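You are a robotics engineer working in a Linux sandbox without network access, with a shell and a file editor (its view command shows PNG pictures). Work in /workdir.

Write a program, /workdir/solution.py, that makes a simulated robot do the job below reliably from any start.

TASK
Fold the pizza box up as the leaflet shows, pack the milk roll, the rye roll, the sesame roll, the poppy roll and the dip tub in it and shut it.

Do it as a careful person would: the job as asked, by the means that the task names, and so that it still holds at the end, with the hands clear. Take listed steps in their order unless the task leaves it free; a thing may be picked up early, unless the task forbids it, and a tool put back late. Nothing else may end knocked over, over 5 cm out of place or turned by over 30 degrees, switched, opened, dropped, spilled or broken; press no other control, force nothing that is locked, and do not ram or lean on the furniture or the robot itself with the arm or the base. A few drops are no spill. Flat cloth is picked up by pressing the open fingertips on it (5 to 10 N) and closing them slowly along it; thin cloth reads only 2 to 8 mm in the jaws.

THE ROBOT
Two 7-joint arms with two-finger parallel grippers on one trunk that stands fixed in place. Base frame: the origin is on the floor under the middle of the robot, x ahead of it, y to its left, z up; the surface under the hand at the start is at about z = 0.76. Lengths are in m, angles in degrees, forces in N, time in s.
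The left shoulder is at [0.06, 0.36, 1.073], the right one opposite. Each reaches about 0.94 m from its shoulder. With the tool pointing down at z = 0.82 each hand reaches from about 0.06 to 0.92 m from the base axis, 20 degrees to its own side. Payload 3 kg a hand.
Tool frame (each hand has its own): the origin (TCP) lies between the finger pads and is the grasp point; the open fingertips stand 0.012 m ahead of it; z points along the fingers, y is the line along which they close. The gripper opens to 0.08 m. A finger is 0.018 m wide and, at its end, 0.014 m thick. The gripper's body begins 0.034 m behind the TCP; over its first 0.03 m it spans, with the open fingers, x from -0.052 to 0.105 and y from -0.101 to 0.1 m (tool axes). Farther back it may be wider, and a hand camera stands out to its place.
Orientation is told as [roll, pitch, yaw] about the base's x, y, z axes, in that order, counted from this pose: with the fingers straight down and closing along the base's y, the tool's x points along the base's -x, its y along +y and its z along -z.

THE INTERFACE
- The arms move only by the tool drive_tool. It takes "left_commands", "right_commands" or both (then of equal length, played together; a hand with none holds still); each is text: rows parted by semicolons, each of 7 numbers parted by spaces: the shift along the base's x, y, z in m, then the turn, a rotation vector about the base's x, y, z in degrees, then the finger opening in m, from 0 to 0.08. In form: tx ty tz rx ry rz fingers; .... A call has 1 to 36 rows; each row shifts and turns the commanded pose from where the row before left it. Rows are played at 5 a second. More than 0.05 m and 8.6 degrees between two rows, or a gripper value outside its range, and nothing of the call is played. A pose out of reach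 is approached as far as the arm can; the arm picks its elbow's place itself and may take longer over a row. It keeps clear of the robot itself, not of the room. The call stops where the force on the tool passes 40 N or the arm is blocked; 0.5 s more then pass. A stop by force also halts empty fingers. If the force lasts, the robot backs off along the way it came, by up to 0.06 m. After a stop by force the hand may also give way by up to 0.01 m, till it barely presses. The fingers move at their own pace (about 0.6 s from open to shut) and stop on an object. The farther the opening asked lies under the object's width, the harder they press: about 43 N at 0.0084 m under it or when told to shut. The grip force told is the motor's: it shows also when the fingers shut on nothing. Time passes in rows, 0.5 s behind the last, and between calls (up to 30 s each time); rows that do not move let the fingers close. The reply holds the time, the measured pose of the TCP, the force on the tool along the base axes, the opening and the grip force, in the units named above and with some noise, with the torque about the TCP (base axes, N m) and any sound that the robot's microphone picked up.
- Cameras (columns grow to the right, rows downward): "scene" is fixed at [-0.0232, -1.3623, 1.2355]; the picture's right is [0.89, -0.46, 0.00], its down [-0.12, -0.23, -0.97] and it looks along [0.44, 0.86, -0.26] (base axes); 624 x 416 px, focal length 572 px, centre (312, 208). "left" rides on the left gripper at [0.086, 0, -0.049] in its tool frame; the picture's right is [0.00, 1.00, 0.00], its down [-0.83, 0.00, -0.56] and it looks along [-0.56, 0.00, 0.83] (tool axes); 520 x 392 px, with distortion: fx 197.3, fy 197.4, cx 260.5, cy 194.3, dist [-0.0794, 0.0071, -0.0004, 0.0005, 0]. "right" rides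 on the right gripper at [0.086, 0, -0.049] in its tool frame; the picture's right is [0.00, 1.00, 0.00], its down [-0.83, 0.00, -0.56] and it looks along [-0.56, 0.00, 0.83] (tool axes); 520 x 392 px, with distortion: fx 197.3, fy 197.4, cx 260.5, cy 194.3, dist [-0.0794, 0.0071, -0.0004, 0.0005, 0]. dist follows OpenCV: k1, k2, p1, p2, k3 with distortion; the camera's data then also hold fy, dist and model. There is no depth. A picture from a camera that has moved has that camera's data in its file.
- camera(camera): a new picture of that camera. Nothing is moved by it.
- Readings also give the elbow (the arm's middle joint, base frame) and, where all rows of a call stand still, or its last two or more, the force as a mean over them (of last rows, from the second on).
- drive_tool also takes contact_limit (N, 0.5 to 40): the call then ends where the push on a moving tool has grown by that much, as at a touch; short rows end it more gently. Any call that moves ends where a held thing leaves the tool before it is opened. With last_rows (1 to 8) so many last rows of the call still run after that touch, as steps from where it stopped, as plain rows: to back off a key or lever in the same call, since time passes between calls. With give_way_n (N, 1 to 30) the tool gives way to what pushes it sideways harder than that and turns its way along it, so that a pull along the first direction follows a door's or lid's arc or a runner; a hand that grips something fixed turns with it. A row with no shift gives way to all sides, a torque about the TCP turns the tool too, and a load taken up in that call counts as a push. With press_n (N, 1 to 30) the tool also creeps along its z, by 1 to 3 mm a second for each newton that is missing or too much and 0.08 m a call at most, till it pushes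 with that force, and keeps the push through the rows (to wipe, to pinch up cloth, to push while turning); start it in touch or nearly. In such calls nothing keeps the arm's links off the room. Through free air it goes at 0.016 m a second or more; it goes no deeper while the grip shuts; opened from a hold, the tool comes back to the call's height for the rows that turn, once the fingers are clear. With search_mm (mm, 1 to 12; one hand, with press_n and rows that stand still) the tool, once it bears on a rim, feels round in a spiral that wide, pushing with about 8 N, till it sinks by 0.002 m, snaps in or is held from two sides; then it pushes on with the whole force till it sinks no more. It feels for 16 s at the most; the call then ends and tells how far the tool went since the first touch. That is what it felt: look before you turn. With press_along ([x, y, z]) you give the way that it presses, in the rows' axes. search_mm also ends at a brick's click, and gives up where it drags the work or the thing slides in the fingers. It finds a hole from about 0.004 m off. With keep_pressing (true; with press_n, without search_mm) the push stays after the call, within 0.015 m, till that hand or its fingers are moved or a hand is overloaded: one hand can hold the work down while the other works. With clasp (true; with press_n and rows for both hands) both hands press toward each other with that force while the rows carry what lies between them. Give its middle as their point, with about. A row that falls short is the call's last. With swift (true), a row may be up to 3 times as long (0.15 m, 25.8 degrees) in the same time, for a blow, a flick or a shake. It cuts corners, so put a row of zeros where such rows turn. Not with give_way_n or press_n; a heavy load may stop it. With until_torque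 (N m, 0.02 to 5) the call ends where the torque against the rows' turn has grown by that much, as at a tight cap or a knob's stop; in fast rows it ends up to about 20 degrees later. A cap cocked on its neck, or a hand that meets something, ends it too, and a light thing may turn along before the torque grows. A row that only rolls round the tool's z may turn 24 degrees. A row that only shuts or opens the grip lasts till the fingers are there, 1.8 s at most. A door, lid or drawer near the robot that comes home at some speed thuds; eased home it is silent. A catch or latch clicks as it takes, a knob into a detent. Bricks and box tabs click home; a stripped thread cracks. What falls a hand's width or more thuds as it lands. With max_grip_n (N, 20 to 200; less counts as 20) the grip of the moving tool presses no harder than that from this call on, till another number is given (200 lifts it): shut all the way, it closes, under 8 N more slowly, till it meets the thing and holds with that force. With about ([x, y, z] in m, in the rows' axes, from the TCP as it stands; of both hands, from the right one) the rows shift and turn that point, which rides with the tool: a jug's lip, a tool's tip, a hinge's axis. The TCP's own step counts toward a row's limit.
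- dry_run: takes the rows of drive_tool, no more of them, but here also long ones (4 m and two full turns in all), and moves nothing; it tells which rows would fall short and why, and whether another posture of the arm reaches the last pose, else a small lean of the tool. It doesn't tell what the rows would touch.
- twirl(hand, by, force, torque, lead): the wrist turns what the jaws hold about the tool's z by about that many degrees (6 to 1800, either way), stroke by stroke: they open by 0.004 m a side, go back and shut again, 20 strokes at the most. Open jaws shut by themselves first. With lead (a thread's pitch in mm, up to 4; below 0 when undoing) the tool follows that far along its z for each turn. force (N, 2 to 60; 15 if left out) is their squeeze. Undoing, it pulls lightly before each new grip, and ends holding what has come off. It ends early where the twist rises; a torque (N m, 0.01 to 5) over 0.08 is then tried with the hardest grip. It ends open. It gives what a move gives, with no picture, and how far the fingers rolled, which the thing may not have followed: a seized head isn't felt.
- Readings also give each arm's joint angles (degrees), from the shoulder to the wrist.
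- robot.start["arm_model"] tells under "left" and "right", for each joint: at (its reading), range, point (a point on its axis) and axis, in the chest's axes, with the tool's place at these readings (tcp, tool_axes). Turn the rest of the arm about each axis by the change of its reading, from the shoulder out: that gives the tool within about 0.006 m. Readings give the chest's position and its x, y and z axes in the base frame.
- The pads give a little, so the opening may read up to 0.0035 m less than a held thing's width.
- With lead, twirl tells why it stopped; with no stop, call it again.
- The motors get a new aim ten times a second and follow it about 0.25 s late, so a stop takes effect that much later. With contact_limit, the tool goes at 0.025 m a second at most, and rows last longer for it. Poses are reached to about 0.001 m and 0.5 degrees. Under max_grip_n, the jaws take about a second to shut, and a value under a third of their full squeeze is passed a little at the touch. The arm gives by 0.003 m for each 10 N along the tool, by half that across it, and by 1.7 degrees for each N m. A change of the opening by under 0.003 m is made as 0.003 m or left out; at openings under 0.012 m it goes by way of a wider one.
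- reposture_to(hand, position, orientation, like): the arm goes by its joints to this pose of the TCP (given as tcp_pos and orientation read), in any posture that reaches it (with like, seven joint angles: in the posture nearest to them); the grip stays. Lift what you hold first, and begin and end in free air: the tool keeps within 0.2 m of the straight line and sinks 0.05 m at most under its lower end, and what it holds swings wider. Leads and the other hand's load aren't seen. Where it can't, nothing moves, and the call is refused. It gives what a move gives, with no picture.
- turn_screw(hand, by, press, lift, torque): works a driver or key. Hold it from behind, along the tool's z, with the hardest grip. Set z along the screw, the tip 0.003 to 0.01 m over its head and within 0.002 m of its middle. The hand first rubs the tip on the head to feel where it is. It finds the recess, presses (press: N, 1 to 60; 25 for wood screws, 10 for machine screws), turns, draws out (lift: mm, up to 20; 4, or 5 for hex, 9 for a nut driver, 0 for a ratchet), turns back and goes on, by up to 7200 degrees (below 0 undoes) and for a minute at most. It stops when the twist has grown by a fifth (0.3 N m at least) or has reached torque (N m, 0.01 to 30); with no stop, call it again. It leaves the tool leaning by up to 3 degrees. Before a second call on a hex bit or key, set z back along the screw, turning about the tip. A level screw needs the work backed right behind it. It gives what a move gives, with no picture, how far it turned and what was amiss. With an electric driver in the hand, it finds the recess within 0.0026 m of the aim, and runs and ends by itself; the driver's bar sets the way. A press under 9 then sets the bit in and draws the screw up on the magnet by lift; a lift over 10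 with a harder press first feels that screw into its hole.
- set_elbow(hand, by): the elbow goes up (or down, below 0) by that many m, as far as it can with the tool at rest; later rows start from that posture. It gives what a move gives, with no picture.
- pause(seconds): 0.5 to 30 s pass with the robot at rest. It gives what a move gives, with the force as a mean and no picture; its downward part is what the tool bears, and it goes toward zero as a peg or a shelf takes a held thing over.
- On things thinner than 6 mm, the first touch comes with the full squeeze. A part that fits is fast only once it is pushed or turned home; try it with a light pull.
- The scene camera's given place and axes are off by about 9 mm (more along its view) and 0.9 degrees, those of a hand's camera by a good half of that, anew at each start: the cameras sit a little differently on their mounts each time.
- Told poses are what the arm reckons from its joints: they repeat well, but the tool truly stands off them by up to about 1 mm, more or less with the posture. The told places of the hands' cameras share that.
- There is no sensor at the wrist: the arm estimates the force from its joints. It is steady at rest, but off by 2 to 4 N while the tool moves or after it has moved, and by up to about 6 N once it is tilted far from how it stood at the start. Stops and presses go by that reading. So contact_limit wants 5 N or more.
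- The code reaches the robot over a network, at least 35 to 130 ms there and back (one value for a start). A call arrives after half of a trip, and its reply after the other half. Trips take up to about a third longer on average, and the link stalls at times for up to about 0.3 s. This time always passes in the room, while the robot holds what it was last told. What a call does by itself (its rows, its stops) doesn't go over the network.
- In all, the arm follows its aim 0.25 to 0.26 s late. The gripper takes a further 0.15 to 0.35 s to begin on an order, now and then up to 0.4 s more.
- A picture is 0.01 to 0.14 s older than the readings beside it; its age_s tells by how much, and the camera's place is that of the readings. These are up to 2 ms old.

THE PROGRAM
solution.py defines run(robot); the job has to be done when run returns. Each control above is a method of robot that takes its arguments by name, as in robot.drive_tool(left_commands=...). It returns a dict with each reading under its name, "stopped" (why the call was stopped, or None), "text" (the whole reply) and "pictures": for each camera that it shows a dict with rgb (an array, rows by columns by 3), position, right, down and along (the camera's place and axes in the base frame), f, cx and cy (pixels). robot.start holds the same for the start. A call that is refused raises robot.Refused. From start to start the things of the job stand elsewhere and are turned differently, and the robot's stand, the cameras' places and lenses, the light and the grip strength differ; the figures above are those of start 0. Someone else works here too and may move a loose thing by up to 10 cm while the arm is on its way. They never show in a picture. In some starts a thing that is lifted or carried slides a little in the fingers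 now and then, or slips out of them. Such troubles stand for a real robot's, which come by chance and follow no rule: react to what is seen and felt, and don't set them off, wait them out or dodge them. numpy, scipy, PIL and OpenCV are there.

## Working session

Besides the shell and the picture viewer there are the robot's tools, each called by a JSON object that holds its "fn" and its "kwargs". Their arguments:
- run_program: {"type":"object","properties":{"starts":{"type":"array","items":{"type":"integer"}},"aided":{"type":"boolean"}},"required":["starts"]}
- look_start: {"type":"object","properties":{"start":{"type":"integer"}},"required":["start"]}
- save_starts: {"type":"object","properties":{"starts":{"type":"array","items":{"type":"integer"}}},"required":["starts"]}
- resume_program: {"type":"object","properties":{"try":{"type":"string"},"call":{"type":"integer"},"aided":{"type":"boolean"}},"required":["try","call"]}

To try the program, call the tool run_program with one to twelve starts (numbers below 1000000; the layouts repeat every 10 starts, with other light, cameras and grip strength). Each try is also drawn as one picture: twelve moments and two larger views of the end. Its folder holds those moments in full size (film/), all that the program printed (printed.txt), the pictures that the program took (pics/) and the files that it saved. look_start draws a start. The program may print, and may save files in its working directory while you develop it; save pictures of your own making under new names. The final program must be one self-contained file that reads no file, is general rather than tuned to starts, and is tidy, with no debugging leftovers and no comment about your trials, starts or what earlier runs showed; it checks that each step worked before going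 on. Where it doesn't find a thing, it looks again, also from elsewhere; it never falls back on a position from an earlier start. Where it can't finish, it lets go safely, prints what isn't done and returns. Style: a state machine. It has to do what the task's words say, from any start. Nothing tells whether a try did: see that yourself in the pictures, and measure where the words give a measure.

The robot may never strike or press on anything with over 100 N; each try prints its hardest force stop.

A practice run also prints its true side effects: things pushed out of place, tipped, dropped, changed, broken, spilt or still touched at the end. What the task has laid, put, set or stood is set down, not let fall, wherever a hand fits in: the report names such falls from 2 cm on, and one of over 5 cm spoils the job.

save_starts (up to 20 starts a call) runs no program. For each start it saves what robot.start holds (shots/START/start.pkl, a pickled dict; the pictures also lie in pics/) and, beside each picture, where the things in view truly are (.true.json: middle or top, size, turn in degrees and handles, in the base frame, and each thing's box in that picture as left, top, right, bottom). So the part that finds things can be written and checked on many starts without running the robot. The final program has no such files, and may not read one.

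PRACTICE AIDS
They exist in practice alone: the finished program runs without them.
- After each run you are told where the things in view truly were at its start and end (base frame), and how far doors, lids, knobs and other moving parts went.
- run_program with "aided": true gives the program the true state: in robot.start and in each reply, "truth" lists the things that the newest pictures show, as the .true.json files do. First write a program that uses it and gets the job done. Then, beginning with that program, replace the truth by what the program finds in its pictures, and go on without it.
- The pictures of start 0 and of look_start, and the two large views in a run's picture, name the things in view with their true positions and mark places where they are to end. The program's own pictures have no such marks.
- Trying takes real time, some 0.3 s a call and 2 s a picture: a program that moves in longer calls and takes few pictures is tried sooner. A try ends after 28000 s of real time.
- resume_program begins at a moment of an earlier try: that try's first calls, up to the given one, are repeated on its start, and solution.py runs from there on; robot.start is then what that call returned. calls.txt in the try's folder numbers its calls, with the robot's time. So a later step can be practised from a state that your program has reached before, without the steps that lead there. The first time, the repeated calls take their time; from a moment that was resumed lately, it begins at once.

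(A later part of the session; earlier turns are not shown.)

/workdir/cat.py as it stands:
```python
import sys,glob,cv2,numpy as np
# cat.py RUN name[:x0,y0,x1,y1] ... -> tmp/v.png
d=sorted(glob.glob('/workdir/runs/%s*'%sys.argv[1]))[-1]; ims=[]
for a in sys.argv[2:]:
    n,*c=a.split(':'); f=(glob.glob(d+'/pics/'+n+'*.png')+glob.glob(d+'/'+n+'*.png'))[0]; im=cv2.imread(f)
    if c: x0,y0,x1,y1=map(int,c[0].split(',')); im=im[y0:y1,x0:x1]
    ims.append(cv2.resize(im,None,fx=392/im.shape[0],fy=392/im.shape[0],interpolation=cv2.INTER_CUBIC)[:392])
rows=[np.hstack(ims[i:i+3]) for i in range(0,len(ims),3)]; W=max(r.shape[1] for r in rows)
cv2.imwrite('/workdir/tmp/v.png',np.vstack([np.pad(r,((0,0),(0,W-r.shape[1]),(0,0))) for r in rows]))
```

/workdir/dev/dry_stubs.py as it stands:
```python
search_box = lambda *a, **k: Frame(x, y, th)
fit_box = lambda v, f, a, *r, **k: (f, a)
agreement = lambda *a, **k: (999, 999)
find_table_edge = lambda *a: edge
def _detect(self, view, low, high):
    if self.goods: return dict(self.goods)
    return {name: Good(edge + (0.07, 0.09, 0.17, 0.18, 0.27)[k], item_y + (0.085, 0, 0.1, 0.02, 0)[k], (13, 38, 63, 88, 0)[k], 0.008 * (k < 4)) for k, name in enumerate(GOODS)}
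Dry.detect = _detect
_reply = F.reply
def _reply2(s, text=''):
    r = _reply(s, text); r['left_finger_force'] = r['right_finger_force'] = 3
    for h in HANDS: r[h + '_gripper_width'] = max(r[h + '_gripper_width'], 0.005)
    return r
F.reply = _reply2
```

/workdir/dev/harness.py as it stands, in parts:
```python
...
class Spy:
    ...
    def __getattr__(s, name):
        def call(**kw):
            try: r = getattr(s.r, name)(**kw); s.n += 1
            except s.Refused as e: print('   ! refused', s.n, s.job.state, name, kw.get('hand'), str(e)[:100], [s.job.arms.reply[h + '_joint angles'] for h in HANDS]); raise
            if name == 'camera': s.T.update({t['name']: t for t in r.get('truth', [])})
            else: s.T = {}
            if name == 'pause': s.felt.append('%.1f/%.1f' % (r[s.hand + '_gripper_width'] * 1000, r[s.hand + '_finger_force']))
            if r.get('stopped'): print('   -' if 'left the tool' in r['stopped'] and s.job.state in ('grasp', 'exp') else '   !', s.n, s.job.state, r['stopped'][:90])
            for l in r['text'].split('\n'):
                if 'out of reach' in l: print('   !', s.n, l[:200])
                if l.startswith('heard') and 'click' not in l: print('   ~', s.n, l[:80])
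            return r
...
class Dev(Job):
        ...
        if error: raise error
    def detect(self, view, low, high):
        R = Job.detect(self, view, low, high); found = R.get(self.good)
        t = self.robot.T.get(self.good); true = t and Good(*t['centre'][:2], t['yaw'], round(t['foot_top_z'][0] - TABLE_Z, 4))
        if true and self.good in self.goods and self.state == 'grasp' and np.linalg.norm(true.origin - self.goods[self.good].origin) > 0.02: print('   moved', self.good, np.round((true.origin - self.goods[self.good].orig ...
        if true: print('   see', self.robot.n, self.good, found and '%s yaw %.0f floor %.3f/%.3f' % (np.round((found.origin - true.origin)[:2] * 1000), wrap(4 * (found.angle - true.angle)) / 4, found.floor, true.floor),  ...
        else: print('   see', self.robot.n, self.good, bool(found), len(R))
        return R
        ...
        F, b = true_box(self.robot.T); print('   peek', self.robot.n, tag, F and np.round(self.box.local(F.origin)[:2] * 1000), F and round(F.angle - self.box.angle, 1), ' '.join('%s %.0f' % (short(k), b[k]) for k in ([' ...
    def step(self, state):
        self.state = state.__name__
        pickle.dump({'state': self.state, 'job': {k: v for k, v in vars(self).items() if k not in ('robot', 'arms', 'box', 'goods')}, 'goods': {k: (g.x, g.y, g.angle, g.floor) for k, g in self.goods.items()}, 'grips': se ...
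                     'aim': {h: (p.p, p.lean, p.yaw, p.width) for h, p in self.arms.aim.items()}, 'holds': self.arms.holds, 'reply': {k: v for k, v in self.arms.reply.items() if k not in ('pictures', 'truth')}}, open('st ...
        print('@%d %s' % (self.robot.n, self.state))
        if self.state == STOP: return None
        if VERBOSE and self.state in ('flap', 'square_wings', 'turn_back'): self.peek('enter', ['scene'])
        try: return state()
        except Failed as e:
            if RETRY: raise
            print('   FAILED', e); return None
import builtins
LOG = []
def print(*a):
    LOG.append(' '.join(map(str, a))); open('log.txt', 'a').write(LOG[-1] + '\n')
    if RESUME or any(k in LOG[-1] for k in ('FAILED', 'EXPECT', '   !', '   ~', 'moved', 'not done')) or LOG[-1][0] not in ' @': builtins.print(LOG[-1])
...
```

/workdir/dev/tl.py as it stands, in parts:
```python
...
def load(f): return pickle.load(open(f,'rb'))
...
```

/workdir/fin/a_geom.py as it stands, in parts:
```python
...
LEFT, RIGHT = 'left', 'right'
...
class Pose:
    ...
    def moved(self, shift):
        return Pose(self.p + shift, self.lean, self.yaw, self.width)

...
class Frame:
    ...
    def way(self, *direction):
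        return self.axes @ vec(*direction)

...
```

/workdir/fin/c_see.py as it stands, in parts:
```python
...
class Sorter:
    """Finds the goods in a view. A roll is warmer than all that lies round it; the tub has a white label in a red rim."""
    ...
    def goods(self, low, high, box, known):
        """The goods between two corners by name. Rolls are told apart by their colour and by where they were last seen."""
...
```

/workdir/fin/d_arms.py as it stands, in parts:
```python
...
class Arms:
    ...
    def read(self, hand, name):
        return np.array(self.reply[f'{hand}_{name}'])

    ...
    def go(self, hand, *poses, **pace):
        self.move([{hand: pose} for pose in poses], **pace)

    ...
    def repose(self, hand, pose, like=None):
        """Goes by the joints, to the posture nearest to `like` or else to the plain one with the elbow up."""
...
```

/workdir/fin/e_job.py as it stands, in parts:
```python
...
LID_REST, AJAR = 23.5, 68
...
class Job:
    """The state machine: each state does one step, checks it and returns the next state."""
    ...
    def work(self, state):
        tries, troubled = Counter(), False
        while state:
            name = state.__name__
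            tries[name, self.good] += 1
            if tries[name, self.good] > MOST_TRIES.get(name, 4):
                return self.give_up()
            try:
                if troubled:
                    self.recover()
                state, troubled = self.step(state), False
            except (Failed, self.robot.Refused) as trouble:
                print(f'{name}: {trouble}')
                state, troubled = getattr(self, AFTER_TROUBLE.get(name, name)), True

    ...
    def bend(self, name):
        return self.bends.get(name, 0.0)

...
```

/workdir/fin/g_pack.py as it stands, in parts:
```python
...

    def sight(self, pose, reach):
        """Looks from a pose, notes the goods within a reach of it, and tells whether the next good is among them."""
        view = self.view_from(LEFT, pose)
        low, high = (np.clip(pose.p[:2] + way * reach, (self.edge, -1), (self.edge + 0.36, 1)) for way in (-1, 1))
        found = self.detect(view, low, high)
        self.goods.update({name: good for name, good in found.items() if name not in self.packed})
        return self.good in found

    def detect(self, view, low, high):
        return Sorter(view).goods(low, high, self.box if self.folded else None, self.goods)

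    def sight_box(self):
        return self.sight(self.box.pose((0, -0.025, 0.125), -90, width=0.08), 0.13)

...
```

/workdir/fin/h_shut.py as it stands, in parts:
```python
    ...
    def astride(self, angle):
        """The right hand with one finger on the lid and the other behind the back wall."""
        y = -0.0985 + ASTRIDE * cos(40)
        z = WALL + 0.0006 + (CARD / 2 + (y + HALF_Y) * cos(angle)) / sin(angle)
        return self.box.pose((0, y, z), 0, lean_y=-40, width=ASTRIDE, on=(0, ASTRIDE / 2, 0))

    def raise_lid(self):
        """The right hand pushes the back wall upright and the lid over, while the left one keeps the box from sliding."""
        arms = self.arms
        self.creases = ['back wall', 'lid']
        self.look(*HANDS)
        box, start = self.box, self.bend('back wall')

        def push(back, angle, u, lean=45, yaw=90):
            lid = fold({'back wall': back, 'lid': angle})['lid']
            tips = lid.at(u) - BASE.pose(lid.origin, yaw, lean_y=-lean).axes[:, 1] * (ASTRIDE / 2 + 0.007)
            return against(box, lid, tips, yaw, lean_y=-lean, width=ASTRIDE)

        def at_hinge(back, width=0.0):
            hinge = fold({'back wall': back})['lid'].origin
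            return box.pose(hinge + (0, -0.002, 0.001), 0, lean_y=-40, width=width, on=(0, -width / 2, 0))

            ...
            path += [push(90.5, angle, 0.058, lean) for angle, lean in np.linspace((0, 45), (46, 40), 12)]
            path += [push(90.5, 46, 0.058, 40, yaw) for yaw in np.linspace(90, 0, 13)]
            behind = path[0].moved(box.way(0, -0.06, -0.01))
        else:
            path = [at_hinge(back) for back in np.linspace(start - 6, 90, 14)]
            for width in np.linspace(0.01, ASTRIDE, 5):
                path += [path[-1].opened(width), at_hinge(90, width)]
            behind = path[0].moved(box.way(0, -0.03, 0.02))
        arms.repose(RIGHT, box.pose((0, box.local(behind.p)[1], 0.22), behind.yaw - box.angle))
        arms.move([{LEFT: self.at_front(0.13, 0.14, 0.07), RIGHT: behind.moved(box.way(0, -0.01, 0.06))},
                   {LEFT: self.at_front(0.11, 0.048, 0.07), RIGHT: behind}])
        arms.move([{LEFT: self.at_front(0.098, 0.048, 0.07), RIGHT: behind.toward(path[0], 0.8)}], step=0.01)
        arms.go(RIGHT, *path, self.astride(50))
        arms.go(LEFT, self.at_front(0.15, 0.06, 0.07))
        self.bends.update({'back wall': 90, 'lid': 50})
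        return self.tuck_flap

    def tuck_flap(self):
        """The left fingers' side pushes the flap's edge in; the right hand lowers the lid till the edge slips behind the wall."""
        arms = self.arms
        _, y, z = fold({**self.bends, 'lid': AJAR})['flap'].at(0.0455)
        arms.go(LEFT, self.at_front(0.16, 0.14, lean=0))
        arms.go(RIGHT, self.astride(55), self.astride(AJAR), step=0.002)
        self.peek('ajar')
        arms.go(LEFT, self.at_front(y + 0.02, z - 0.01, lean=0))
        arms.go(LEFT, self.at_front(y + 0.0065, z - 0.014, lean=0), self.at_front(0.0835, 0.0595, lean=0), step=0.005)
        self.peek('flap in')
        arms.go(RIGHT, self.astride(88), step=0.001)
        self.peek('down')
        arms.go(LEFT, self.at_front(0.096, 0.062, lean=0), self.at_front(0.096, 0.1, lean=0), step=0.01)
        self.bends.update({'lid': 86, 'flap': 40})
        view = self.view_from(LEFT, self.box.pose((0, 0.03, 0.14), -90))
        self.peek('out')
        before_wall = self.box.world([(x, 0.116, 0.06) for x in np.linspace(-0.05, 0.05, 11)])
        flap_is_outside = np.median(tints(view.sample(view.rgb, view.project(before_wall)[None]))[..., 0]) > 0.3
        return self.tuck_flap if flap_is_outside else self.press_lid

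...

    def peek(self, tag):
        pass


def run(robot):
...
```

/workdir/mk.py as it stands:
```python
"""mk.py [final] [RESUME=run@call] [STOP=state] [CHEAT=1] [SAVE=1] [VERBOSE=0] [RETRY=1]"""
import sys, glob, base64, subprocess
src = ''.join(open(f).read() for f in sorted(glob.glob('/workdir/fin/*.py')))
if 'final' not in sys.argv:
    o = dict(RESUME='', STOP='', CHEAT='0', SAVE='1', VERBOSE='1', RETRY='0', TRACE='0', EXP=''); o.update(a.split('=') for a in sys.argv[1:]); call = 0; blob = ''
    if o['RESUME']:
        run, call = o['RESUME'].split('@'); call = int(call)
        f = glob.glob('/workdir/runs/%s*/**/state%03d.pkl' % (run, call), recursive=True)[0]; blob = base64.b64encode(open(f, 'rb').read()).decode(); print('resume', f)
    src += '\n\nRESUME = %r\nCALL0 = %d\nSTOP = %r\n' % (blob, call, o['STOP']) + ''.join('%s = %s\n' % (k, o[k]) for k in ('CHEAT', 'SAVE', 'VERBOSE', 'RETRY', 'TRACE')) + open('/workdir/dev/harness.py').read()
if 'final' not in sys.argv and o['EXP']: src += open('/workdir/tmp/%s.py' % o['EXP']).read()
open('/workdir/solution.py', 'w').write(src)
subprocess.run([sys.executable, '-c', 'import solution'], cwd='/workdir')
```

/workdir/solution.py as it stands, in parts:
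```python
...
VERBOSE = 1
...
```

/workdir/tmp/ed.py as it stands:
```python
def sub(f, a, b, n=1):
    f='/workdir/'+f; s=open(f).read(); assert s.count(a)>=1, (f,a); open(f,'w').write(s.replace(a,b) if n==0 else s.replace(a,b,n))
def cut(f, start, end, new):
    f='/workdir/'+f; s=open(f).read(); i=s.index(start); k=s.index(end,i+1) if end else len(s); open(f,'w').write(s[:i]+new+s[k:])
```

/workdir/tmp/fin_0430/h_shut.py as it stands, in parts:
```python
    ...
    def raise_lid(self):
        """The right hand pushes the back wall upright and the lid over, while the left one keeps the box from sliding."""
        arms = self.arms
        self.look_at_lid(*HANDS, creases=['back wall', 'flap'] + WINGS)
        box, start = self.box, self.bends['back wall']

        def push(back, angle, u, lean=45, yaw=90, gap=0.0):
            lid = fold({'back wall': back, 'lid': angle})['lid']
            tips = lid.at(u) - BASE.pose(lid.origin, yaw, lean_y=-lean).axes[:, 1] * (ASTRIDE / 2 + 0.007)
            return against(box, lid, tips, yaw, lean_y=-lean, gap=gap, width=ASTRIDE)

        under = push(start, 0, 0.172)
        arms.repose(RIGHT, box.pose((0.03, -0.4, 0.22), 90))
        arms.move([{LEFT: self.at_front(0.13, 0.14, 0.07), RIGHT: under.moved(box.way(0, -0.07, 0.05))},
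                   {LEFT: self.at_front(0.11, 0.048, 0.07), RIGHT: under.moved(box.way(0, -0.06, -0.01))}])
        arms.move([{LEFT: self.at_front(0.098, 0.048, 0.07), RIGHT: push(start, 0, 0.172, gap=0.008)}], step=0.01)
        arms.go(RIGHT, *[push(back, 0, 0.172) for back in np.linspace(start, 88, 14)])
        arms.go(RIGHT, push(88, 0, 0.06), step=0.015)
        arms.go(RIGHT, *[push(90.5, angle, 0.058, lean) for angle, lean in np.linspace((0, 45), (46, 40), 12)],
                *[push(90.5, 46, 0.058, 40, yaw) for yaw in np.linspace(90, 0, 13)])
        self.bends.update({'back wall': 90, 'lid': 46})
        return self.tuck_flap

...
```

{"fn": "resume_program", "kwargs": {"try": "056_start6", "call": 404, "aided": true}}

```text
start 6: the program ran to its end; ended at 792 s after 42 calls; force stops 1, the hardest at 40 N; side effects: roll box flap is still touched; picture: runs/079_start6/film.png
truly, at the start (base frame, m): pizza box middle [0.552, -0.187, 0.761], turned 150.0 degrees; milk roll middle [0.435, 0.242, 0.782], turned -88.0 degrees; pizza box inside top [0.551, -0.189, 0.763], turned 150.0 degrees; rye roll middle [0.439, 0.158, 0.781], turned -63.0 degrees; sesame roll middle [0.521, 0.246, 0.781], turned -38.0 degrees; poppy roll middle [0.525, 0.162, 0.781], turned -13.0 degrees; dip tub middle [0.625, 0.14, 0.773], turned -90.0 degrees; pizza box leaflet middle [0.78, 0.26, 0.893], turned -75.0 degrees; bread board middle [0.48, 0.202, 0.764], turned -88.0 degrees; pizza box right side middle [0.449, -0.129, 0.761], turned to 0.0 degrees (shut 90.0, open 0.0); pizza box back wall middle [0.491, -0.295, 0.761], turned to -0.0 degrees (shut 90.0, open 0.0); pizza box front wall middle [0.613, -0.08, 0.761], turned to -0.0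 degrees (shut 90.0, open 0.0); pizza box right back ear middle [0.389, -0.236, 0.761], turned to 0.0 degrees (shut 90.0, open 0.0); pizza box left side middle [0.655, -0.246, 0.761], turned to 0.0 degrees (shut 90.0, open 0.0); pizza box right front ear middle [0.51, -0.023, 0.761], turned to -0.0 degrees (shut 90.0, open 0.0); pizza box wall top middle [0.628, -0.054, 0.761], turned to -0.0 degrees (shut 90.0, open 0.0)
truly, at the end (base frame, m): pizza box middle [0.515, -0.116, 0.761], turned -176.0 degrees; milk roll middle [0.465, -0.148, 0.777], turned 7.0 degrees; pizza box inside top [0.515, -0.118, 0.763], turned -176.0 degrees; rye roll middle [0.548, -0.169, 0.776], turned -178.0 degrees; sesame roll middle [0.568, -0.08, 0.776], turned 1.0 degrees; poppy roll middle [0.482, -0.064, 0.776], turned -87.0 degrees; dip tub middle [0.516, -0.115, 0.776], turned -90.0 degrees; pizza box lid middle [0.525, -0.275, 0.856], turned to 80.6 degrees (shut 90.0, open 0.0); pizza box lid flap middle [0.525, -0.268, 0.961], turned to 56.6 degrees (shut 90.0, open 0.0); pizza box right lid wing middle [0.438, -0.26, 0.861], turned to 92.2 degrees (shut 90.0, open 0.0); pizza box wall top middle [0.508, -0.023, 0.815], turned to 84.1 degrees (shut 90.0, open 0.0); pizza box left lid wing middle [0.61, -0.249, 0.861], turned to 92.2 degrees (shut 90.0, open 0.0); pizza box front wall middle [0.508, -0.019, 0.788], turned to 89.5 degrees (shut 90.0, open 0.0); pizza box inner wall middle [0.509, -0.026, 0.789], turned to 95.0 degrees (shut 90.0, open 0.0); pizza box back wall middle [0.523, -0.239, 0.763], turned to 3.3 degrees (shut 90.0, open 0.0); pizza box right back ear middle [0.459, -0.215, 0.788], turned to 85.3 degrees (shut 90.0, open 0.0)
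truly, parts that move: pizza box right side turns from 90 (shut) to 0 (open) degrees: 0 at the start, 0 to 89.8 on the way, 89.7 at the end; pizza box back wall turns from 90 (shut) to 0 (open) degrees: -0 at the start, -0 to 90.5 on the way, 3.3 at the end; pizza box front wall turns from 90 (shut) to 0 (open) degrees: -0 at the start, -0 to 89.5 on the way, 89.5 at the end; pizza box right back ear turns from 90 (shut) to 0 (open) degrees: 0 at the start, 0 to 90 on the way, 85.3 at the end; pizza box left side turns from 90 (shut) to 0 (open) degrees: 0 at the start, 0 to 89.8 on the way, 89.8 at the end; pizza box right front ear turns from 90 (shut) to 0 (open) degrees: -0 at the start, -0 to 89.6 on the way, 89.6 at the end; pizza box wall top turns from 90 (shut) to 0 (open) degrees: -0 at the start, -0 to 84.1 on the way, 84.1 at the end; pizza box lid turns from 90 (shut) to 0 (open) degrees: 52.2 at the start, 36.6 to 80.8 on the way, 80.6 at the end
   peek 408 ajar [5. 2.] -0.2 bw 90 lid 68 flap 50 wn 92 wf 92 [ 4.  2. -0.] [2. 2. 5.]
   peek 415 lr 3/19 w 0.0797 0.0799 [5. 2.] -0.4 bw 60 lid 42 flap 50 wn 92 wf 92 [ 4. -0. -1.] [ 1.  3. -2.]
   peek 418 lr 6/19 w 0.0797 0.0799 [5. 2.] -0.4 bw 56 lid 41 flap 50 wn 92 wf 92 [ 3.  1. -0.] [ 0.  4. -0.]
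   peek 421 lr 9/19 w 0.0797 0.0799 [5. 2.] -0.4 bw 51 lid 38 flap 50 wn 92 wf 92 [ 3.  1. -1.] [ 1.  2. -1.]
   peek 424 lr 12/19 w 0.0797 0.0799 [5. 2.] -0.4 bw 48 lid 37 flap 50 wn 92 wf 92 [ 4.  2. -1.] [ 1.  3. -2.]
   peek 427 lr 15/19 w 0.0797 0.0799 [5. 2.] -0.4 bw 48 lid 37 flap 50 wn 92 wf 92 [2. 3. 1.] [1. 4. 0.]
   peek 430 lr 18/19 w 0.0797 0.0799 [5. 3.] -0.4 lid 37 flap 50 wn 92 wf 92 [3. 2. 1.] [1. 2. 1.]
   peek 433 lr 19/19 w 0.0797 0.0799 [5. 3.] -0.4 lid 37 flap 50 wn 92 wf 92 [4. 1. 1.] [ 1.  2. -0.]
   look 437 (0.506 -0.118 -0.0) err 0.2 0.5 0.7 279/289 | bw 47/? lid 39/37 flap 52/50
   peek 439 sprung [-0. -1.] -0.7 lid 37 flap 50 wn 92 wf 92 [5. 2. 0.] [ 0.  1. -0.]
@439 raise_lid
   look 444 (0.506 -0.118 -0.0) err 0.1 0.5 0.7 279/290 | bw 47/? lid 38/37
   ! 446 raise_lid stopped in row 8 (right hand): the force on the tool passed its limit at 40 N (the reading
   FAILED stopped in row 8 (right hand): the force on the tool passed its limit at 40 N (the readings are from after the stop)
```

```bash
cd /workdir; cat > tmp/e.py <<'E'
exec(open('/workdir/tmp/ed.py').read())
cut('fin/h_shut.py','''        def at_hinge(''','''        arms.repose(RIGHT''','''        if sprung < 25:
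            path = [push(back, 0, 0.172) for back in np.linspace(start, 88, 14)] + [push(88, 0, u) for u in np.linspace(0.16, 0.06, 8)]
            legs, end = np.linspace((0, 0.058, 45), (46, 0.058, 40), 12), 50
        else:
            path = [push(back, sprung, 0.012) for back in np.linspace(start, 90, 14)]
            legs, end = np.linspace((sprung, 0.012, 45), (56, 0.058, 36), 12), 63
        path += [push(90.5, *leg) for leg in legs] + [push(90.5, *legs[-1], yaw) for yaw in np.linspace(90, 0, 13)]
        behind = path[0].moved(box.way(0, -0.06, -0.01))
''')
sub('fin/h_shut.py',"""box, start = self.box, self.bend('back wall')""","""box, start, sprung = self.box, self.bend('back wall'), self.bend('lid')""")
sub('fin/h_shut.py',"""0.22), behind.yaw - box.angle))""","""0.22), 90))""")
sub('fin/h_shut.py',"""self.astride(50))""","""self.astride(end))""")
sub('fin/h_shut.py',"""'lid': 50}""","""'lid': end}""")
sub('fin/h_shut.py',"""self.astride(55), self.astride(AJAR)""","""self.astride(AJAR)""")
E
python tmp/e.py; sed -n 14,45p fin/h_shut.py; python mk.py RESUME=056_start6@404 EXP=x10 RETRY=0 TRACE=6
```

```text
    def raise_lid(self):
        """The right hand pushes the back wall upright and the lid over, while the left one keeps the box from sliding."""
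        arms = self.arms
        self.creases = ['back wall', 'lid']
        self.look(*HANDS)
        box, start, sprung = self.box, self.bend('back wall'), self.bend('lid')

        def push(back, angle, u, lean=45, yaw=90):
            lid = fold({'back wall': back, 'lid': angle})['lid']
            tips = lid.at(u) - BASE.pose(lid.origin, yaw, lean_y=-lean).axes[:, 1] * (ASTRIDE / 2 + 0.007)
            return against(box, lid, tips, yaw, lean_y=-lean, width=ASTRIDE)

        if sprung < 25:
            path = [push(back, 0, 0.172) for back in np.linspace(start, 88, 14)] + [push(88, 0, u) for u in np.linspace(0.16, 0.06, 8)]
            legs, end = np.linspace((0, 0.058, 45), (46, 0.058, 40), 12), 50
        else:
            path = [push(back, sprung, 0.012) for back in np.linspace(start, 90, 14)]
            legs, end = np.linspace((sprung, 0.012, 45), (56, 0.058, 36), 12), 63
        path += [push(90.5, *leg) for leg in legs] + [push(90.5, *legs[-1], yaw) for yaw in np.linspace(90, 0, 13)]
        behind = path[0].moved(box.way(0, -0.06, -0.01))
        arms.repose(RIGHT, box.pose((0, box.local(behind.p)[1], 0.22), 90))
        arms.move([{LEFT: self.at_front(0.13, 0.14, 0.07), RIGHT: behind.moved(box.way(0, -0.01, 0.06))},
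                   {LEFT: self.at_front(0.11, 0.048, 0.07), RIGHT: behind}])
        arms.move([{LEFT: self.at_front(0.098, 0.048, 0.07), RIGHT: behind.toward(path[0], 0.8)}], step=0.01)
        arms.go(RIGHT, *path, self.astride(end))
        arms.go(LEFT, self.at_front(0.15, 0.06, 0.07))
        self.bends.update({'back wall': 90, 'lid': end})
        return self.tuck_flap

    def tuck_flap(self):
        """The left fingers' side pushes the flap's edge in; the right hand lowers the lid till the edge slips behind the wall."""
        arms = self.arms
resume /workdir/runs/056_start6/state404.pkl
```

{"fn": "resume_program", "kwargs": {"try": "056_start6", "call": 404, "aided": true}}

```text
start 6: the program ran to its end; ended at 805 s after 53 calls; force stops 1, the hardest at 46 N; side effects: roll box lid is still touched; roll box flap is still touched; picture: runs/080_start6/film.png
truly, at the start (base frame, m): pizza box middle [0.552, -0.187, 0.761], turned 150.0 degrees; milk roll middle [0.435, 0.242, 0.782], turned -88.0 degrees; pizza box inside top [0.551, -0.189, 0.763], turned 150.0 degrees; rye roll middle [0.439, 0.158, 0.781], turned -63.0 degrees; sesame roll middle [0.521, 0.246, 0.781], turned -38.0 degrees; poppy roll middle [0.525, 0.162, 0.781], turned -13.0 degrees; dip tub middle [0.625, 0.14, 0.773], turned -90.0 degrees; pizza box leaflet middle [0.78, 0.26, 0.893], turned -75.0 degrees; bread board middle [0.48, 0.202, 0.764], turned -88.0 degrees; pizza box right side middle [0.449, -0.129, 0.761], turned to 0.0 degrees (shut 90.0, open 0.0); pizza box back wall middle [0.491, -0.295, 0.761], turned to -0.0 degrees (shut 90.0, open 0.0); pizza box front wall middle [0.613, -0.08, 0.761], turned to -0.0 degrees (shut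 90.0, open 0.0); pizza box right back ear middle [0.389, -0.236, 0.761], turned to 0.0 degrees (shut 90.0, open 0.0); pizza box left side middle [0.655, -0.246, 0.761], turned to 0.0 degrees (shut 90.0, open 0.0); pizza box right front ear middle [0.51, -0.023, 0.761], turned to -0.0 degrees (shut 90.0, open 0.0); pizza box wall top middle [0.628, -0.054, 0.761], turned to -0.0 degrees (shut 90.0, open 0.0)
truly, at the end (base frame, m): pizza box middle [0.464, -0.148, 0.761], turned 165.0 degrees; milk roll middle [0.407, -0.16, 0.777], turned -12.0 degrees; pizza box inside top [0.463, -0.149, 0.763], turned 165.0 degrees; rye roll middle [0.478, -0.208, 0.776], turned 163.0 degrees; sesame roll middle [0.526, -0.129, 0.776], turned -18.0 degrees; poppy roll middle [0.45, -0.085, 0.777], turned -106.0 degrees; dip tub middle [0.466, -0.145, 0.776], turned -110.0 degrees; pizza box lid flap middle [0.492, -0.045, 0.818], turned to 3.0 degrees (shut 90.0, open 0.0); pizza box wall top middle [0.489, -0.058, 0.815], turned to 83.9 degrees (shut 90.0, open 0.0); pizza box front wall middle [0.489, -0.054, 0.788], turned to 89.5 degrees (shut 90.0, open 0.0); pizza box inner wall middle [0.488, -0.061, 0.789], turned to 95.2 degrees (shut 90.0, open 0.0); pizza box left lid wing middle [0.547, -0.174, 0.796], turned to 90.7 degrees (shut 90.0, open 0.0); pizza box left side middle [0.552, -0.172, 0.788], turned to 89.8 degrees (shut 90.0, open 0.0); pizza box left back ear middle [0.499, -0.254, 0.788], turned to 89.5 degrees (shut 90.0, open 0.0); pizza box lid middle [0.462, -0.155, 0.816], turned to 91.2 degrees (shut 90.0, open 0.0); pizza box back wall middle [0.438, -0.242, 0.788], turned to 87.6 degrees (shut 90.0, open 0.0)
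truly, parts that move: pizza box right side turns from 90 (shut) to 0 (open) degrees: 0 at the start, 0 to 89.8 on the way, 89.7 at the end; pizza box back wall turns from 90 (shut) to 0 (open) degrees: -0 at the start, -0 to 90.5 on the way, 87.6 at the end; pizza box front wall turns from 90 (shut) to 0 (open) degrees: -0 at the start, -0 to 89.5 on the way, 89.5 at the end; pizza box right back ear turns from 90 (shut) to 0 (open) degrees: 0 at the start, 0 to 90 on the way, 89.5 at the end; pizza box left side turns from 90 (shut) to 0 (open) degrees: 0 at the start, 0 to 89.8 on the way, 89.8 at the end; pizza box right front ear turns from 90 (shut) to 0 (open) degrees: -0 at the start, -0 to 89.6 on the way, 89.6 at the end; pizza box wall top turns from 90 (shut) to 0 (open) degrees: -0 at the start, -0 to 84.1 on the way, 83.9 at the end; pizza box lid turns from 90 (shut) to 0 (open) degrees: 52.2 at the start, 36.2 to 91.2 on the way, 91.2 at the end
   peek 408 ajar [5. 2.] -0.2 bw 90 lid 68 flap 50 wn 92 wf 92 [ 4.  2. -0.] [2. 2. 5.]
   peek 415 lr 6/19 w 0.0797 0.0799 [5. 2.] -0.4 bw 56 lid 41 flap 50 wn 92 wf 92 [3. 3. 0.] [ 0.  3. -0.]
   peek 418 lr 12/19 w 0.0797 0.0799 [5. 2.] -0.4 bw 48 lid 37 flap 50 wn 92 wf 92 [3. 2. 0.] [ 1.  2. -1.]
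   peek 421 lr 18/19 w 0.0797 0.0799 [5. 3.] -0.4 lid 37 flap 50 wn 92 wf 92 [4. 1. 1.] [ 0.  3. -0.]
   peek 424 lr 19/19 w 0.0797 0.0799 [5. 3.] -0.4 lid 37 flap 50 wn 92 wf 92 [ 3.  2. -1.] [-0.  2.  1.]
   look 428 (0.506 -0.118 -0.0) err 0.1 0.5 0.7 280/289 | bw 47/? lid 39/37 flap 52/50
   peek 430 sprung [-0. -0.] -0.7 lid 37 flap 50 wn 92 wf 92 [3. 0. 0.] [0. 3. 0.]
@430 raise_lid
   look 435 (0.506 -0.118 -0.0) err 0.3 0.5 0.6 278/290 | bw 47/? lid 39/37
   peek 441 r 6/36 w 0.0696 0.0499 [-0. -1.] -0.2 bw 66 lid 36 wf 92 [4. 3. 0.] [-1.  1.  0.]
   peek 444 r 12/36 w 0.0696 0.0499 [ 0. -1.] 0.2 bw 84 lid 41 wf 92 [ 3.  2. -0.] [ 1. -1.  1.]
   peek 447 r 18/36 w 0.0696 0.0499 [ 0. -1.] 0.1 bw 90 lid 47 wf 92 [ 4.  1. -1.] [ 1. -0. -1.]
   peek 450 r 24/36 w 0.0696 0.0499 [ 1. -1.] 0.2 bw 90 lid 54 wf 92 [4. 3. 2.] [-1. -0. -2.]
   peek 453 r 30/36 w 0.0696 0.0499 [-2. -6.] -0.7 bw 84 lid 68 wf 92 [4. 3. 1.] [2. 4. 9.]
   peek 456 r 36/36 w 0.0696 0.0497 [-27. -28.] -9.8 bw 87 lid 90 flap 5 wf 91 [5. 2. 0.] [ 4.  1. 12.]
   ! 457 raise_lid stopped in row 4 (right hand): the force on the tool passed its limit at 46 N (the reading
   FAILED stopped in row 4 (right hand): the force on the tool passed its limit at 46 N (the readings are from after the stop)
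```

```bash
cd /workdir; sed -i 's/(56, 0.058, 36), 12), 63/(54, 0.056, 30), 12), 63/' fin/h_shut.py; python mk.py RESUME=056_start6@404 EXP=x10 RETRY=0 TRACE=6
```

```text
resume /workdir/runs/056_start6/state404.pkl
```

{"fn": "resume_program", "kwargs": {"try": "056_start6", "call": 404, "aided": true}}

```text
start 6: the program ran to its end; ended at 846 s after 116 calls; force stops 0; side effects: none; picture: runs/081_start6/film.png
truly, at the start (base frame, m): pizza box middle [0.552, -0.187, 0.761], turned 150.0 degrees; milk roll middle [0.435, 0.242, 0.782], turned -88.0 degrees; pizza box inside top [0.551, -0.189, 0.763], turned 150.0 degrees; rye roll middle [0.439, 0.158, 0.781], turned -63.0 degrees; sesame roll middle [0.521, 0.246, 0.781], turned -38.0 degrees; poppy roll middle [0.525, 0.162, 0.781], turned -13.0 degrees; dip tub middle [0.625, 0.14, 0.773], turned -90.0 degrees; pizza box leaflet middle [0.78, 0.26, 0.893], turned -75.0 degrees; bread board middle [0.48, 0.202, 0.764], turned -88.0 degrees; pizza box right side middle [0.449, -0.129, 0.761], turned to 0.0 degrees (shut 90.0, open 0.0); pizza box back wall middle [0.491, -0.295, 0.761], turned to -0.0 degrees (shut 90.0, open 0.0); pizza box front wall middle [0.613, -0.08, 0.761], turned to -0.0 degrees (shut 90.0, open 0.0); pizza box right back ear middle [0.389, -0.236, 0.761], turned to 0.0 degrees (shut 90.0, open 0.0); pizza box left side middle [0.655, -0.246, 0.761], turned to 0.0 degrees (shut 90.0, open 0.0); pizza box right front ear middle [0.51, -0.023, 0.761], turned to -0.0 degrees (shut 90.0, open 0.0); pizza box wall top middle [0.628, -0.054, 0.761], turned to -0.0 degrees (shut 90.0, open 0.0)
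truly, at the end (base frame, m): pizza box wall top middle [0.506, -0.024, 0.815], turned to 84.0 degrees (shut 90.0, open 0.0); pizza box lid middle [0.507, -0.125, 0.813], turned to 93.0 degrees (shut 90.0, open 0.0); pizza box lid flap middle [0.506, -0.032, 0.79], turned to 86.8 degrees (shut 90.0, open 0.0); pizza box inner wall middle [0.506, -0.028, 0.789], turned to 95.1 degrees (shut 90.0, open 0.0); pizza box front wall middle [0.506, -0.021, 0.788], turned to 89.5 degrees (shut 90.0, open 0.0); pizza box left lid wing middle [0.593, -0.121, 0.793], turned to 91.7 degrees (shut 90.0, open 0.0); pizza box right lid wing middle [0.42, -0.122, 0.793], turned to 91.7 degrees (shut 90.0, open 0.0); pizza box left side middle [0.598, -0.117, 0.788], turned to 89.7 degrees (shut 90.0, open 0.0); pizza box right side middle [0.415, -0.119, 0.788], turned to 89.7 degrees (shut 90.0, open 0.0); pizza box back wall middle [0.508, -0.215, 0.788], turned to 87.7 degrees (shut 90.0, open 0.0); bread board middle [0.48, 0.202, 0.764], turned -88.0 degrees; pizza box leaflet middle [0.78, 0.26, 0.893], turned -75.0 degrees
truly, parts that move: pizza box right side turns from 90 (shut) to 0 (open) degrees: 0 at the start, 0 to 89.8 on the way, 89.7 at the end; pizza box back wall turns from 90 (shut) to 0 (open) degrees: -0 at the start, -0 to 90.5 on the way, 87.7 at the end; pizza box front wall turns from 90 (shut) to 0 (open) degrees: -0 at the start, -0 to 89.5 on the way, 89.5 at the end; pizza box right back ear turns from 90 (shut) to 0 (open) degrees: 0 at the start, 0 to 90 on the way, 89.5 at the end; pizza box left side turns from 90 (shut) to 0 (open) degrees: 0 at the start, 0 to 89.8 on the way, 89.7 at the end; pizza box right front ear turns from 90 (shut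) to 0 (open) degrees: -0 at the start, -0 to 89.6 on the way, 89.6 at the end; pizza box wall top turns from 90 (shut) to 0 (open) degrees: -0 at the start, -0 to 84.1 on the way, 84 at the end; pizza box lid turns from 90 (shut) to 0 (open) degrees: 52.2 at the start, 36.4 to 93 on the way, 93 at the end
err 0.4 0.9 0.5 277/290 | bw 47/? lid 39/37
   peek 441 r 6/36 w 0.0696 0.0499 [-0.  0.] -0.4 bw 65 lid 36 wn 92 wf 92 [3. 3. 0.] [-0.  1. -0.]
   peek 444 r 12/36 w 0.0696 0.0499 [-0.  0.] -0.3 bw 82 lid 42 wf 92 [3. 3. 0.] [1. 0. 0.]
   peek 447 r 18/36 w 0.0696 0.0499 [-0.  0.] -0.3 bw 88 lid 47 wf 92 [3. 3. 0.] [ 1.  0. -0.]
   peek 450 r 24/36 w 0.0696 0.0499 [-0.  0.] -0.3 bw 89 lid 54 wf 92 [3. 2. 1.] [ 1.  1. -0.]
   peek 453 r 30/36 w 0.0696 0.0499 [-0.  0.] -0.3 bw 89 lid 55 wf 92 [3. 2. 2.] [1. 3. 2.]
   peek 456 r 36/36 w 0.0696 0.0499 [-0.  0.] -0.2 bw 88 lid 57 wn 92 wf 92 [4. 2. 2.] [2. 2. 1.]
@458 tuck_flap
   peek 462 ajar [1. 0.] -0.4 bw 90 lid 68 flap 47 wn 92 wf 92 [ 3.  2. -1.] [2. 2. 3.]
   peek 466 l 6/13 w 0.0000 0.0502 [1. 0.] -0.2 bw 89 lid 68 flap 57 wn 92 wf 92 [ 4.  4. -0.] [1. 1. 4.]
   peek 469 l 12/13 w 0.0000 0.0502 [ 1. -0.] -0.3 bw 86 lid 74 flap 89 wn 92 wf 92 [4. 5. 0.] [ 1. -1.  3.]
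   peek 472 l 13/13 w 0.0000 0.0502 [1. 0.] 0.2 bw 86 lid 74 flap 96 wn 92 wf 92 [4. 3. 1.] [ 1. -1.  2.]
   peek 474 flap in [1. 0.] 0.2 bw 86 lid 74 flap 96 wn 92 wf 92 [4. 3. 1.] [ 1. -1.  2.]
   peek 477 r 6/14 w 0.0000 0.0509 [1. 0.] 0.2 bw 86 lid 74 flap 95 wn 92 wf 92 [ 4.  3. -1.] [-1.  0. 14.]
   peek 480 r 12/14 w 0.0000 0.0516 [1. 0.] 0.2 bw 86 lid 76 flap 95 wn 92 wf 92 [ 6.  4. -4.] [-4. -0. 25.]
   peek 483 r 14/14 w 0.0000 0.0502 [ 1. -1.] 0.2 bw 87 lid 90 flap 89 wn 92 wf 92 [ 3.  4. -1.] [ 1. -3.  8.]
   peek 485 down [ 1. -1.] 0.2 bw 87 lid 90 flap 89 wn 92 wf 92 [ 3.  4. -1.] [ 1. -3.  8.]
   peek 490 out None None bw 88 lid 91 flap 89 wn 92 wf 92 [ 3.  2. -0.] [1. 0. 6.]
@490 press_lid
   peek 494 l 6/13 w 0.0000 0.0502 None None bw 88 lid 91 flap 88 wn 92 wf 92 [5. 1. 1.] [1. 1. 6.]
   peek 497 l 12/13 w 0.0000 0.0499 None None bw 88 lid 93 flap 87 wn 92 [4. 1. 0.] [2. 1. 3.]
   peek 500 l 13/13 w 0.0000 0.0499 None None bw 88 lid 93 flap 87 wn 92 [ 4.  1. -0.] [2. 1. 2.]
   peek 502 pressed None None bw 88 lid 93 flap 87 wn 92 [ 4.  1. -0.] [2. 1. 2.]
   peek 507 lr 6/20 w 0.0797 0.0799 None None bw 88 lid 93 flap 87 wn 92 wf 92 [5. 0. 0.] [ 2.  3. -0.]
   peek 510 lr 12/20 w 0.0797 0.0799 None None bw 88 lid 93 flap 87 wn 92 wf 92 [5. 2. 0.] [1. 2. 1.]
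   peek 513 lr 18/20 w 0.0797 0.0799 None None bw 88 lid 93 flap 87 wn 92 wf 92 [ 4.  4. -0.] [-0.  2. -0.]
   peek 516 lr 20/20 w 0.0797 0.0799 None None bw 88 lid 93 flap 87 wn 92 wf 92 [ 4.  2. -0.] [-0.  2.  0.]
   look 520 (0.506 -0.117 1.1) 453/470 | bw 87 lid 91
```

```bash
cd /workdir; ls runs/081_start6/pics | grep scene.png | tr '\n' ' '; grep -n "" runs/081_start6/calls.txt | sed -n '56,80p' | tr '\n' ';' | cut -c1-900; grep -n 'small\|0.055\|\.052' dev/fake.py | head
```

```text
458_scene.png 465_scene.png 468_scene.png 471_scene.png 474_scene.png 480_scene.png 491_scene.png 494_scene.png 497_scene.png 500_scene.png 503_scene.png 506_scene.png 512_scene.png 516_scene.png 519_scene.png 522_scene.png 524_scene.png 527_scene.png 530_scene.png 533_scene.png 535_scene.png 540_scene.png 544_scene.png 547_scene.png 550_scene.png 552_scene.png 557_scene.png 560_scene.png 563_scene.png 566_scene.png 56:56 97.8 s drive_tool;57:57 101.4 s drive_tool;58:58 103.3 s reposture_to;59:59 104.2 s reposture_to;60:60 104.2 s camera;61:61 104.3 s camera;62:62 109.0 s drive_tool;63:63 110.4 s drive_tool;64:64 111.4 s drive_tool;65:65 115.0 s drive_tool;66:66 116.7 s drive_tool;67:67 117.7 s drive_tool;68:68 123.6 s drive_tool;69:69 124.7 s drive_tool;70:70 125.7 s drive_tool;71:71 126.7 s drive_tool;72:72 127.7 s drive_tool;73:73 128.5 s drive_tool;74:74 129.3 s drive_tool;75:75 131.9 s drive_tool;76:76 134.1 s drive_tool;77:77 135.3 s drive_tool;78:78 138.9 s drive_tool;79:79 140.0 s reposture_to;80:80 140.8 s reposture_to;
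```

```bash
cd /workdir; python - <<'E'
import json,numpy as np
j=json.load(open('runs/081_start6/pics/524_scene.json'))
p=np.array([0.506,-0.05,0.86])-j['position']; s=np.array([j['right'],j['down'],j['along']])@p; print(j['f']*s[:2]/s[2]+[j['cx'],j['cy']])
E
python cat.py 081 516_scene:200,170,330,270 519_scene:200,170,330,270 524_scene:200,170,330,270 517_left 520_left 525_left
```

```text
[364.18679758 239.83198745]
```

View /workdir/tmp/v.png

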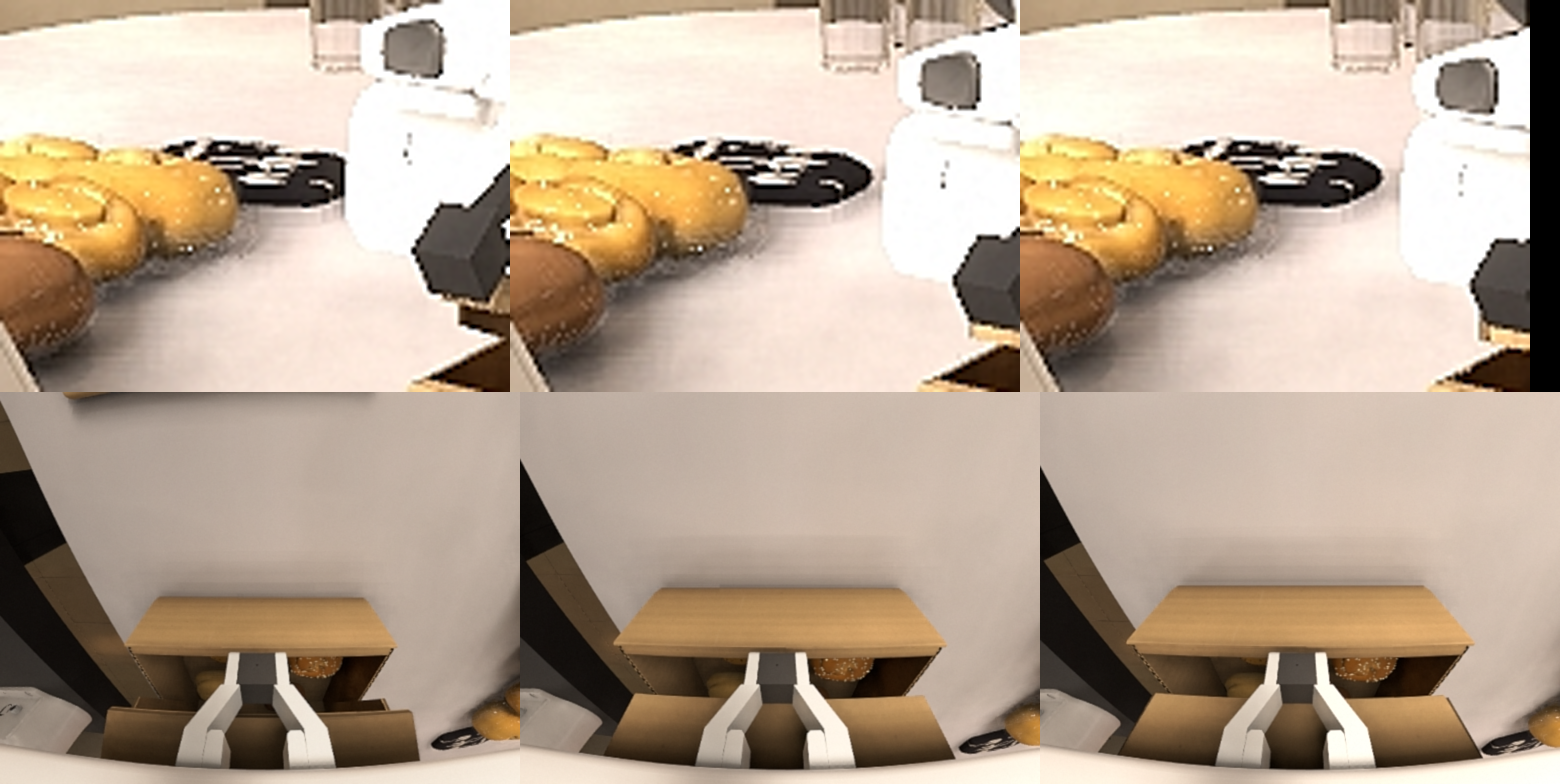

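```bash
cd /workdir; python cat.py 081 512_scene:300,190,430,290 519_scene:300,190,430,290 524_scene:300,190,430,290; grep -n 'HAND\|hand_pts\|def hand' dev/fake.py | head
```

```text
(no output)
```

View /workdir/tmp/v.png

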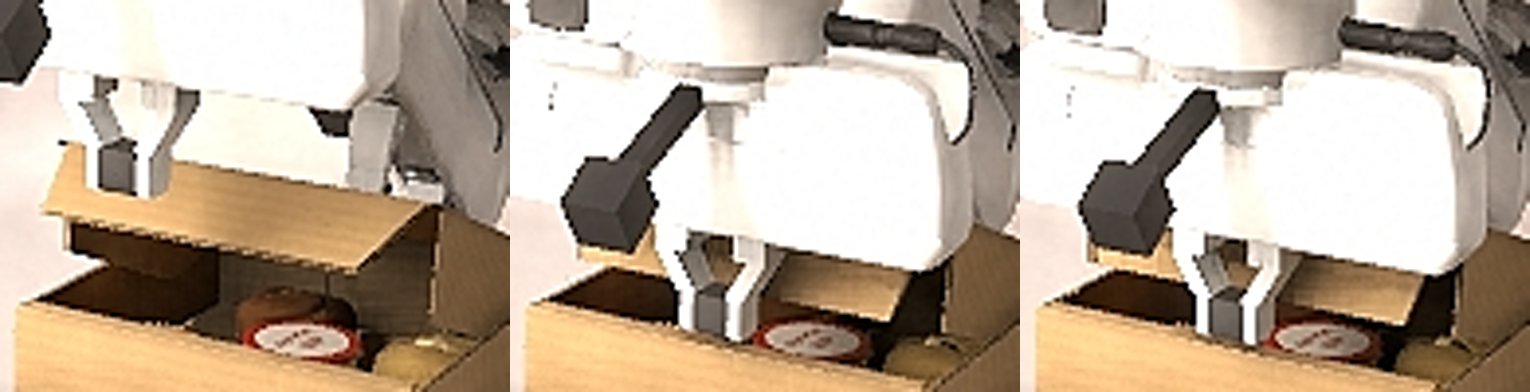

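```bash
cd /workdir; cat > tmp/e.py <<'E'
exec(open('/workdir/tmp/ed.py').read())
import re
for f in ('fin/g_pack.py','fin/h_shut.py'):
    s=open(f).read(); s=re.sub(r"        self\.peek\('.*'\)\n",'',s); open(f,'w').write(s)
sub('fin/h_shut.py','''
    def peek(self, tag):
        pass
''','')
sub('fin/h_shut.py','''        arms.go(RIGHT, self.astride(88), step=0.001)
''','''        arms.go(RIGHT, self.astride(88), step=0.001)
        # A short slide along the edge frees it, should it stick to the fingers.
        arms.go(LEFT, arms.aim[LEFT].moved(self.box.way(0.008, 0, 0)), step=0.002)
''')
sub('fin/e_job.py','self.step(state), False','state(), False')
sub('fin/e_job.py','''    def step(self, state):
        return state()

''','')
sub('fin/g_pack.py','''self.detect(view, low, high)''','''Sorter(view).goods(low, high, self.box if self.folded else None, self.goods)''')
cut('fin/g_pack.py','''    def detect(self''','''    def sight_box''','')
sub('dev/harness.py','''    def detect(self, view, low, high):
        R = Job.detect(self, view, low, high); found = R.get(self.good)
''','''    def sight(self, pose, reach):
        old = dict(self.goods); R = Job.sight(self, pose, reach); found = self.goods[self.good] if R else None
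        if self.state == 'stow':
            if R: print('   ! stayed behind', self.robot.n, self.good)
            return R
''')
sub('dev/harness.py','''if true and self.good in self.goods and self.state == 'grasp' and np.linalg.norm(true.origin - self.goods[self.good].origin) > 0.02: print('   moved', self.good, np.round((true.origin - self.goods[self.good].origin)[:2] * 1000)''','''if true and self.good in old and self.state == 'grasp' and np.linalg.norm(true.origin - old[self.good].origin) > 0.02: print('   moved', self.good, np.round((true.origin - old[self.good].origin)[:2] * 1000)''')
sub('dev/harness.py','bool(found), len(R))','bool(found), len(self.goods))')
sub('dev/harness.py','''        if VERBOSE and self.state in ('flap', 'square_wings', 'turn_back'): self.peek('enter', ['scene'])
        try: return state()''','''        try: return state(self)''')
sub('dev/harness.py','''import builtins
''','''STATES = 'survey survey_goods place_blank start_far_side near_side far_side back_ears front_ears square_sides front_wall inner_wall lock_tabs back_wall flap wings square_wings turn_back find_good grasp stow raise_lid tuck_flap press_lid'.split()
def _wrap(name):
    def state(self): return self.step(getattr(Job, name))
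    state.__name__ = name; setattr(Dev, name, state)
for _name in STATES: _wrap(_name)
import builtins
''')
sub('dev/harness.py',"""'left the tool' in r['stopped'] and s.job.state in ('grasp', 'exp')""","""'left the tool' in r['stopped'] and s.job.state in ('grasp', 'exp', 'inner_wall', 'square_wings')""")
E
python tmp/e.py; grep -n 'step\|detect\|peek' dev/dry.py | cut -c1-220
```

```text
(no output)
```

```bash
cd /workdir; cat dev/dry.py | cut -c1-260
```

```text
"""Kinematic dry run of the job on the layouts."""
import sys, glob, io, contextlib; sys.path.insert(0, '/workdir/dev')
import fake, kin, pickle
exec(''.join(open(f).read() for f in sorted(glob.glob('/workdir/fin/*.py'))))
LAY = [(.604,-.255,2,.4,.03),(.627,-.153,-15,.4,.11),(.549,-.22,23,.35,.085),(.608,-.288,9,.4,.062),(.563,-.32,16,.4,-.012),(.717,-.247,4,.5,.09),(.552,-.187,-30,.35,.14),(.586,-.151,9.3,.4,.129),(.614,-.148,5,.4,.132),(.676,-.15,15,.5,.117)]
class V:
    rgb = None
    def sample(s, *a): return np.ones((1, 11, 3))
    def project(s, p): return np.zeros((11, 2))
class Dry(Job):
    def view(self, hand): return V()
    def locate(self, views): pass
    def calibrate(self, hand, views): self.mounts[hand][0] = 1e-9
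class F(fake.Fake):
    def reply(s, text=''): return fake.Fake.reply(s, 'click')
exec(open('/workdir/dev/dry_stubs.py').read())
import os
exec(os.environ.get('SET', ''))
for i in map(int, sys.argv[1]):
    x, y, th, edge, item_y = LAY[i]; s = pickle.load(open(f'/workdir/shots/{i}/start.pkl', 'rb'))
    r = F(edge, {h: s[h + '_joint angles'] for h in HANDS}); r.trace = os.environ.get('TRACE', ''); r.verbose = len(sys.argv) > 2; job = Dry(r); state = job.survey; print('== layout', i)
    again = [a.split('>') for a in os.environ.get('AGAIN', '').split()]
    while state:
        name = state.__name__; state = state(); o = io.StringIO()
        if again and name == again[0][0]: state = getattr(job, again.pop(0)[1]); job.recover(); print('again', state.__name__)
        with contextlib.redirect_stdout(o): r.report(name)
        if len(sys.argv) > 2 or not o.getvalue().strip().endswith('|'): print(o.getvalue().strip())
    print('time', r.t)
```

```bash
cd /workdir; AGAIN="tuck_flap>raise_lid" python dev/dry.py 0123456789 | grep -v 'inner_wall\|lock_tabs\|^time\|==\|flap+13\|again'; python mk.py RETRY=1 VERBOSE=0
```

```text
Traceback (most recent call last):
  File "/workdir/dev/dry.py", line 24, in <module>
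    name = state.__name__; state = state(); o = io.StringIO()
                                   ~~~~~^^
  File "<string>", line 882, in survey_goods
  File "<string>", line 1344, in sight
  File "<string>", line 511, in __init__
AttributeError: 'V' object has no attribute 'eye'
```

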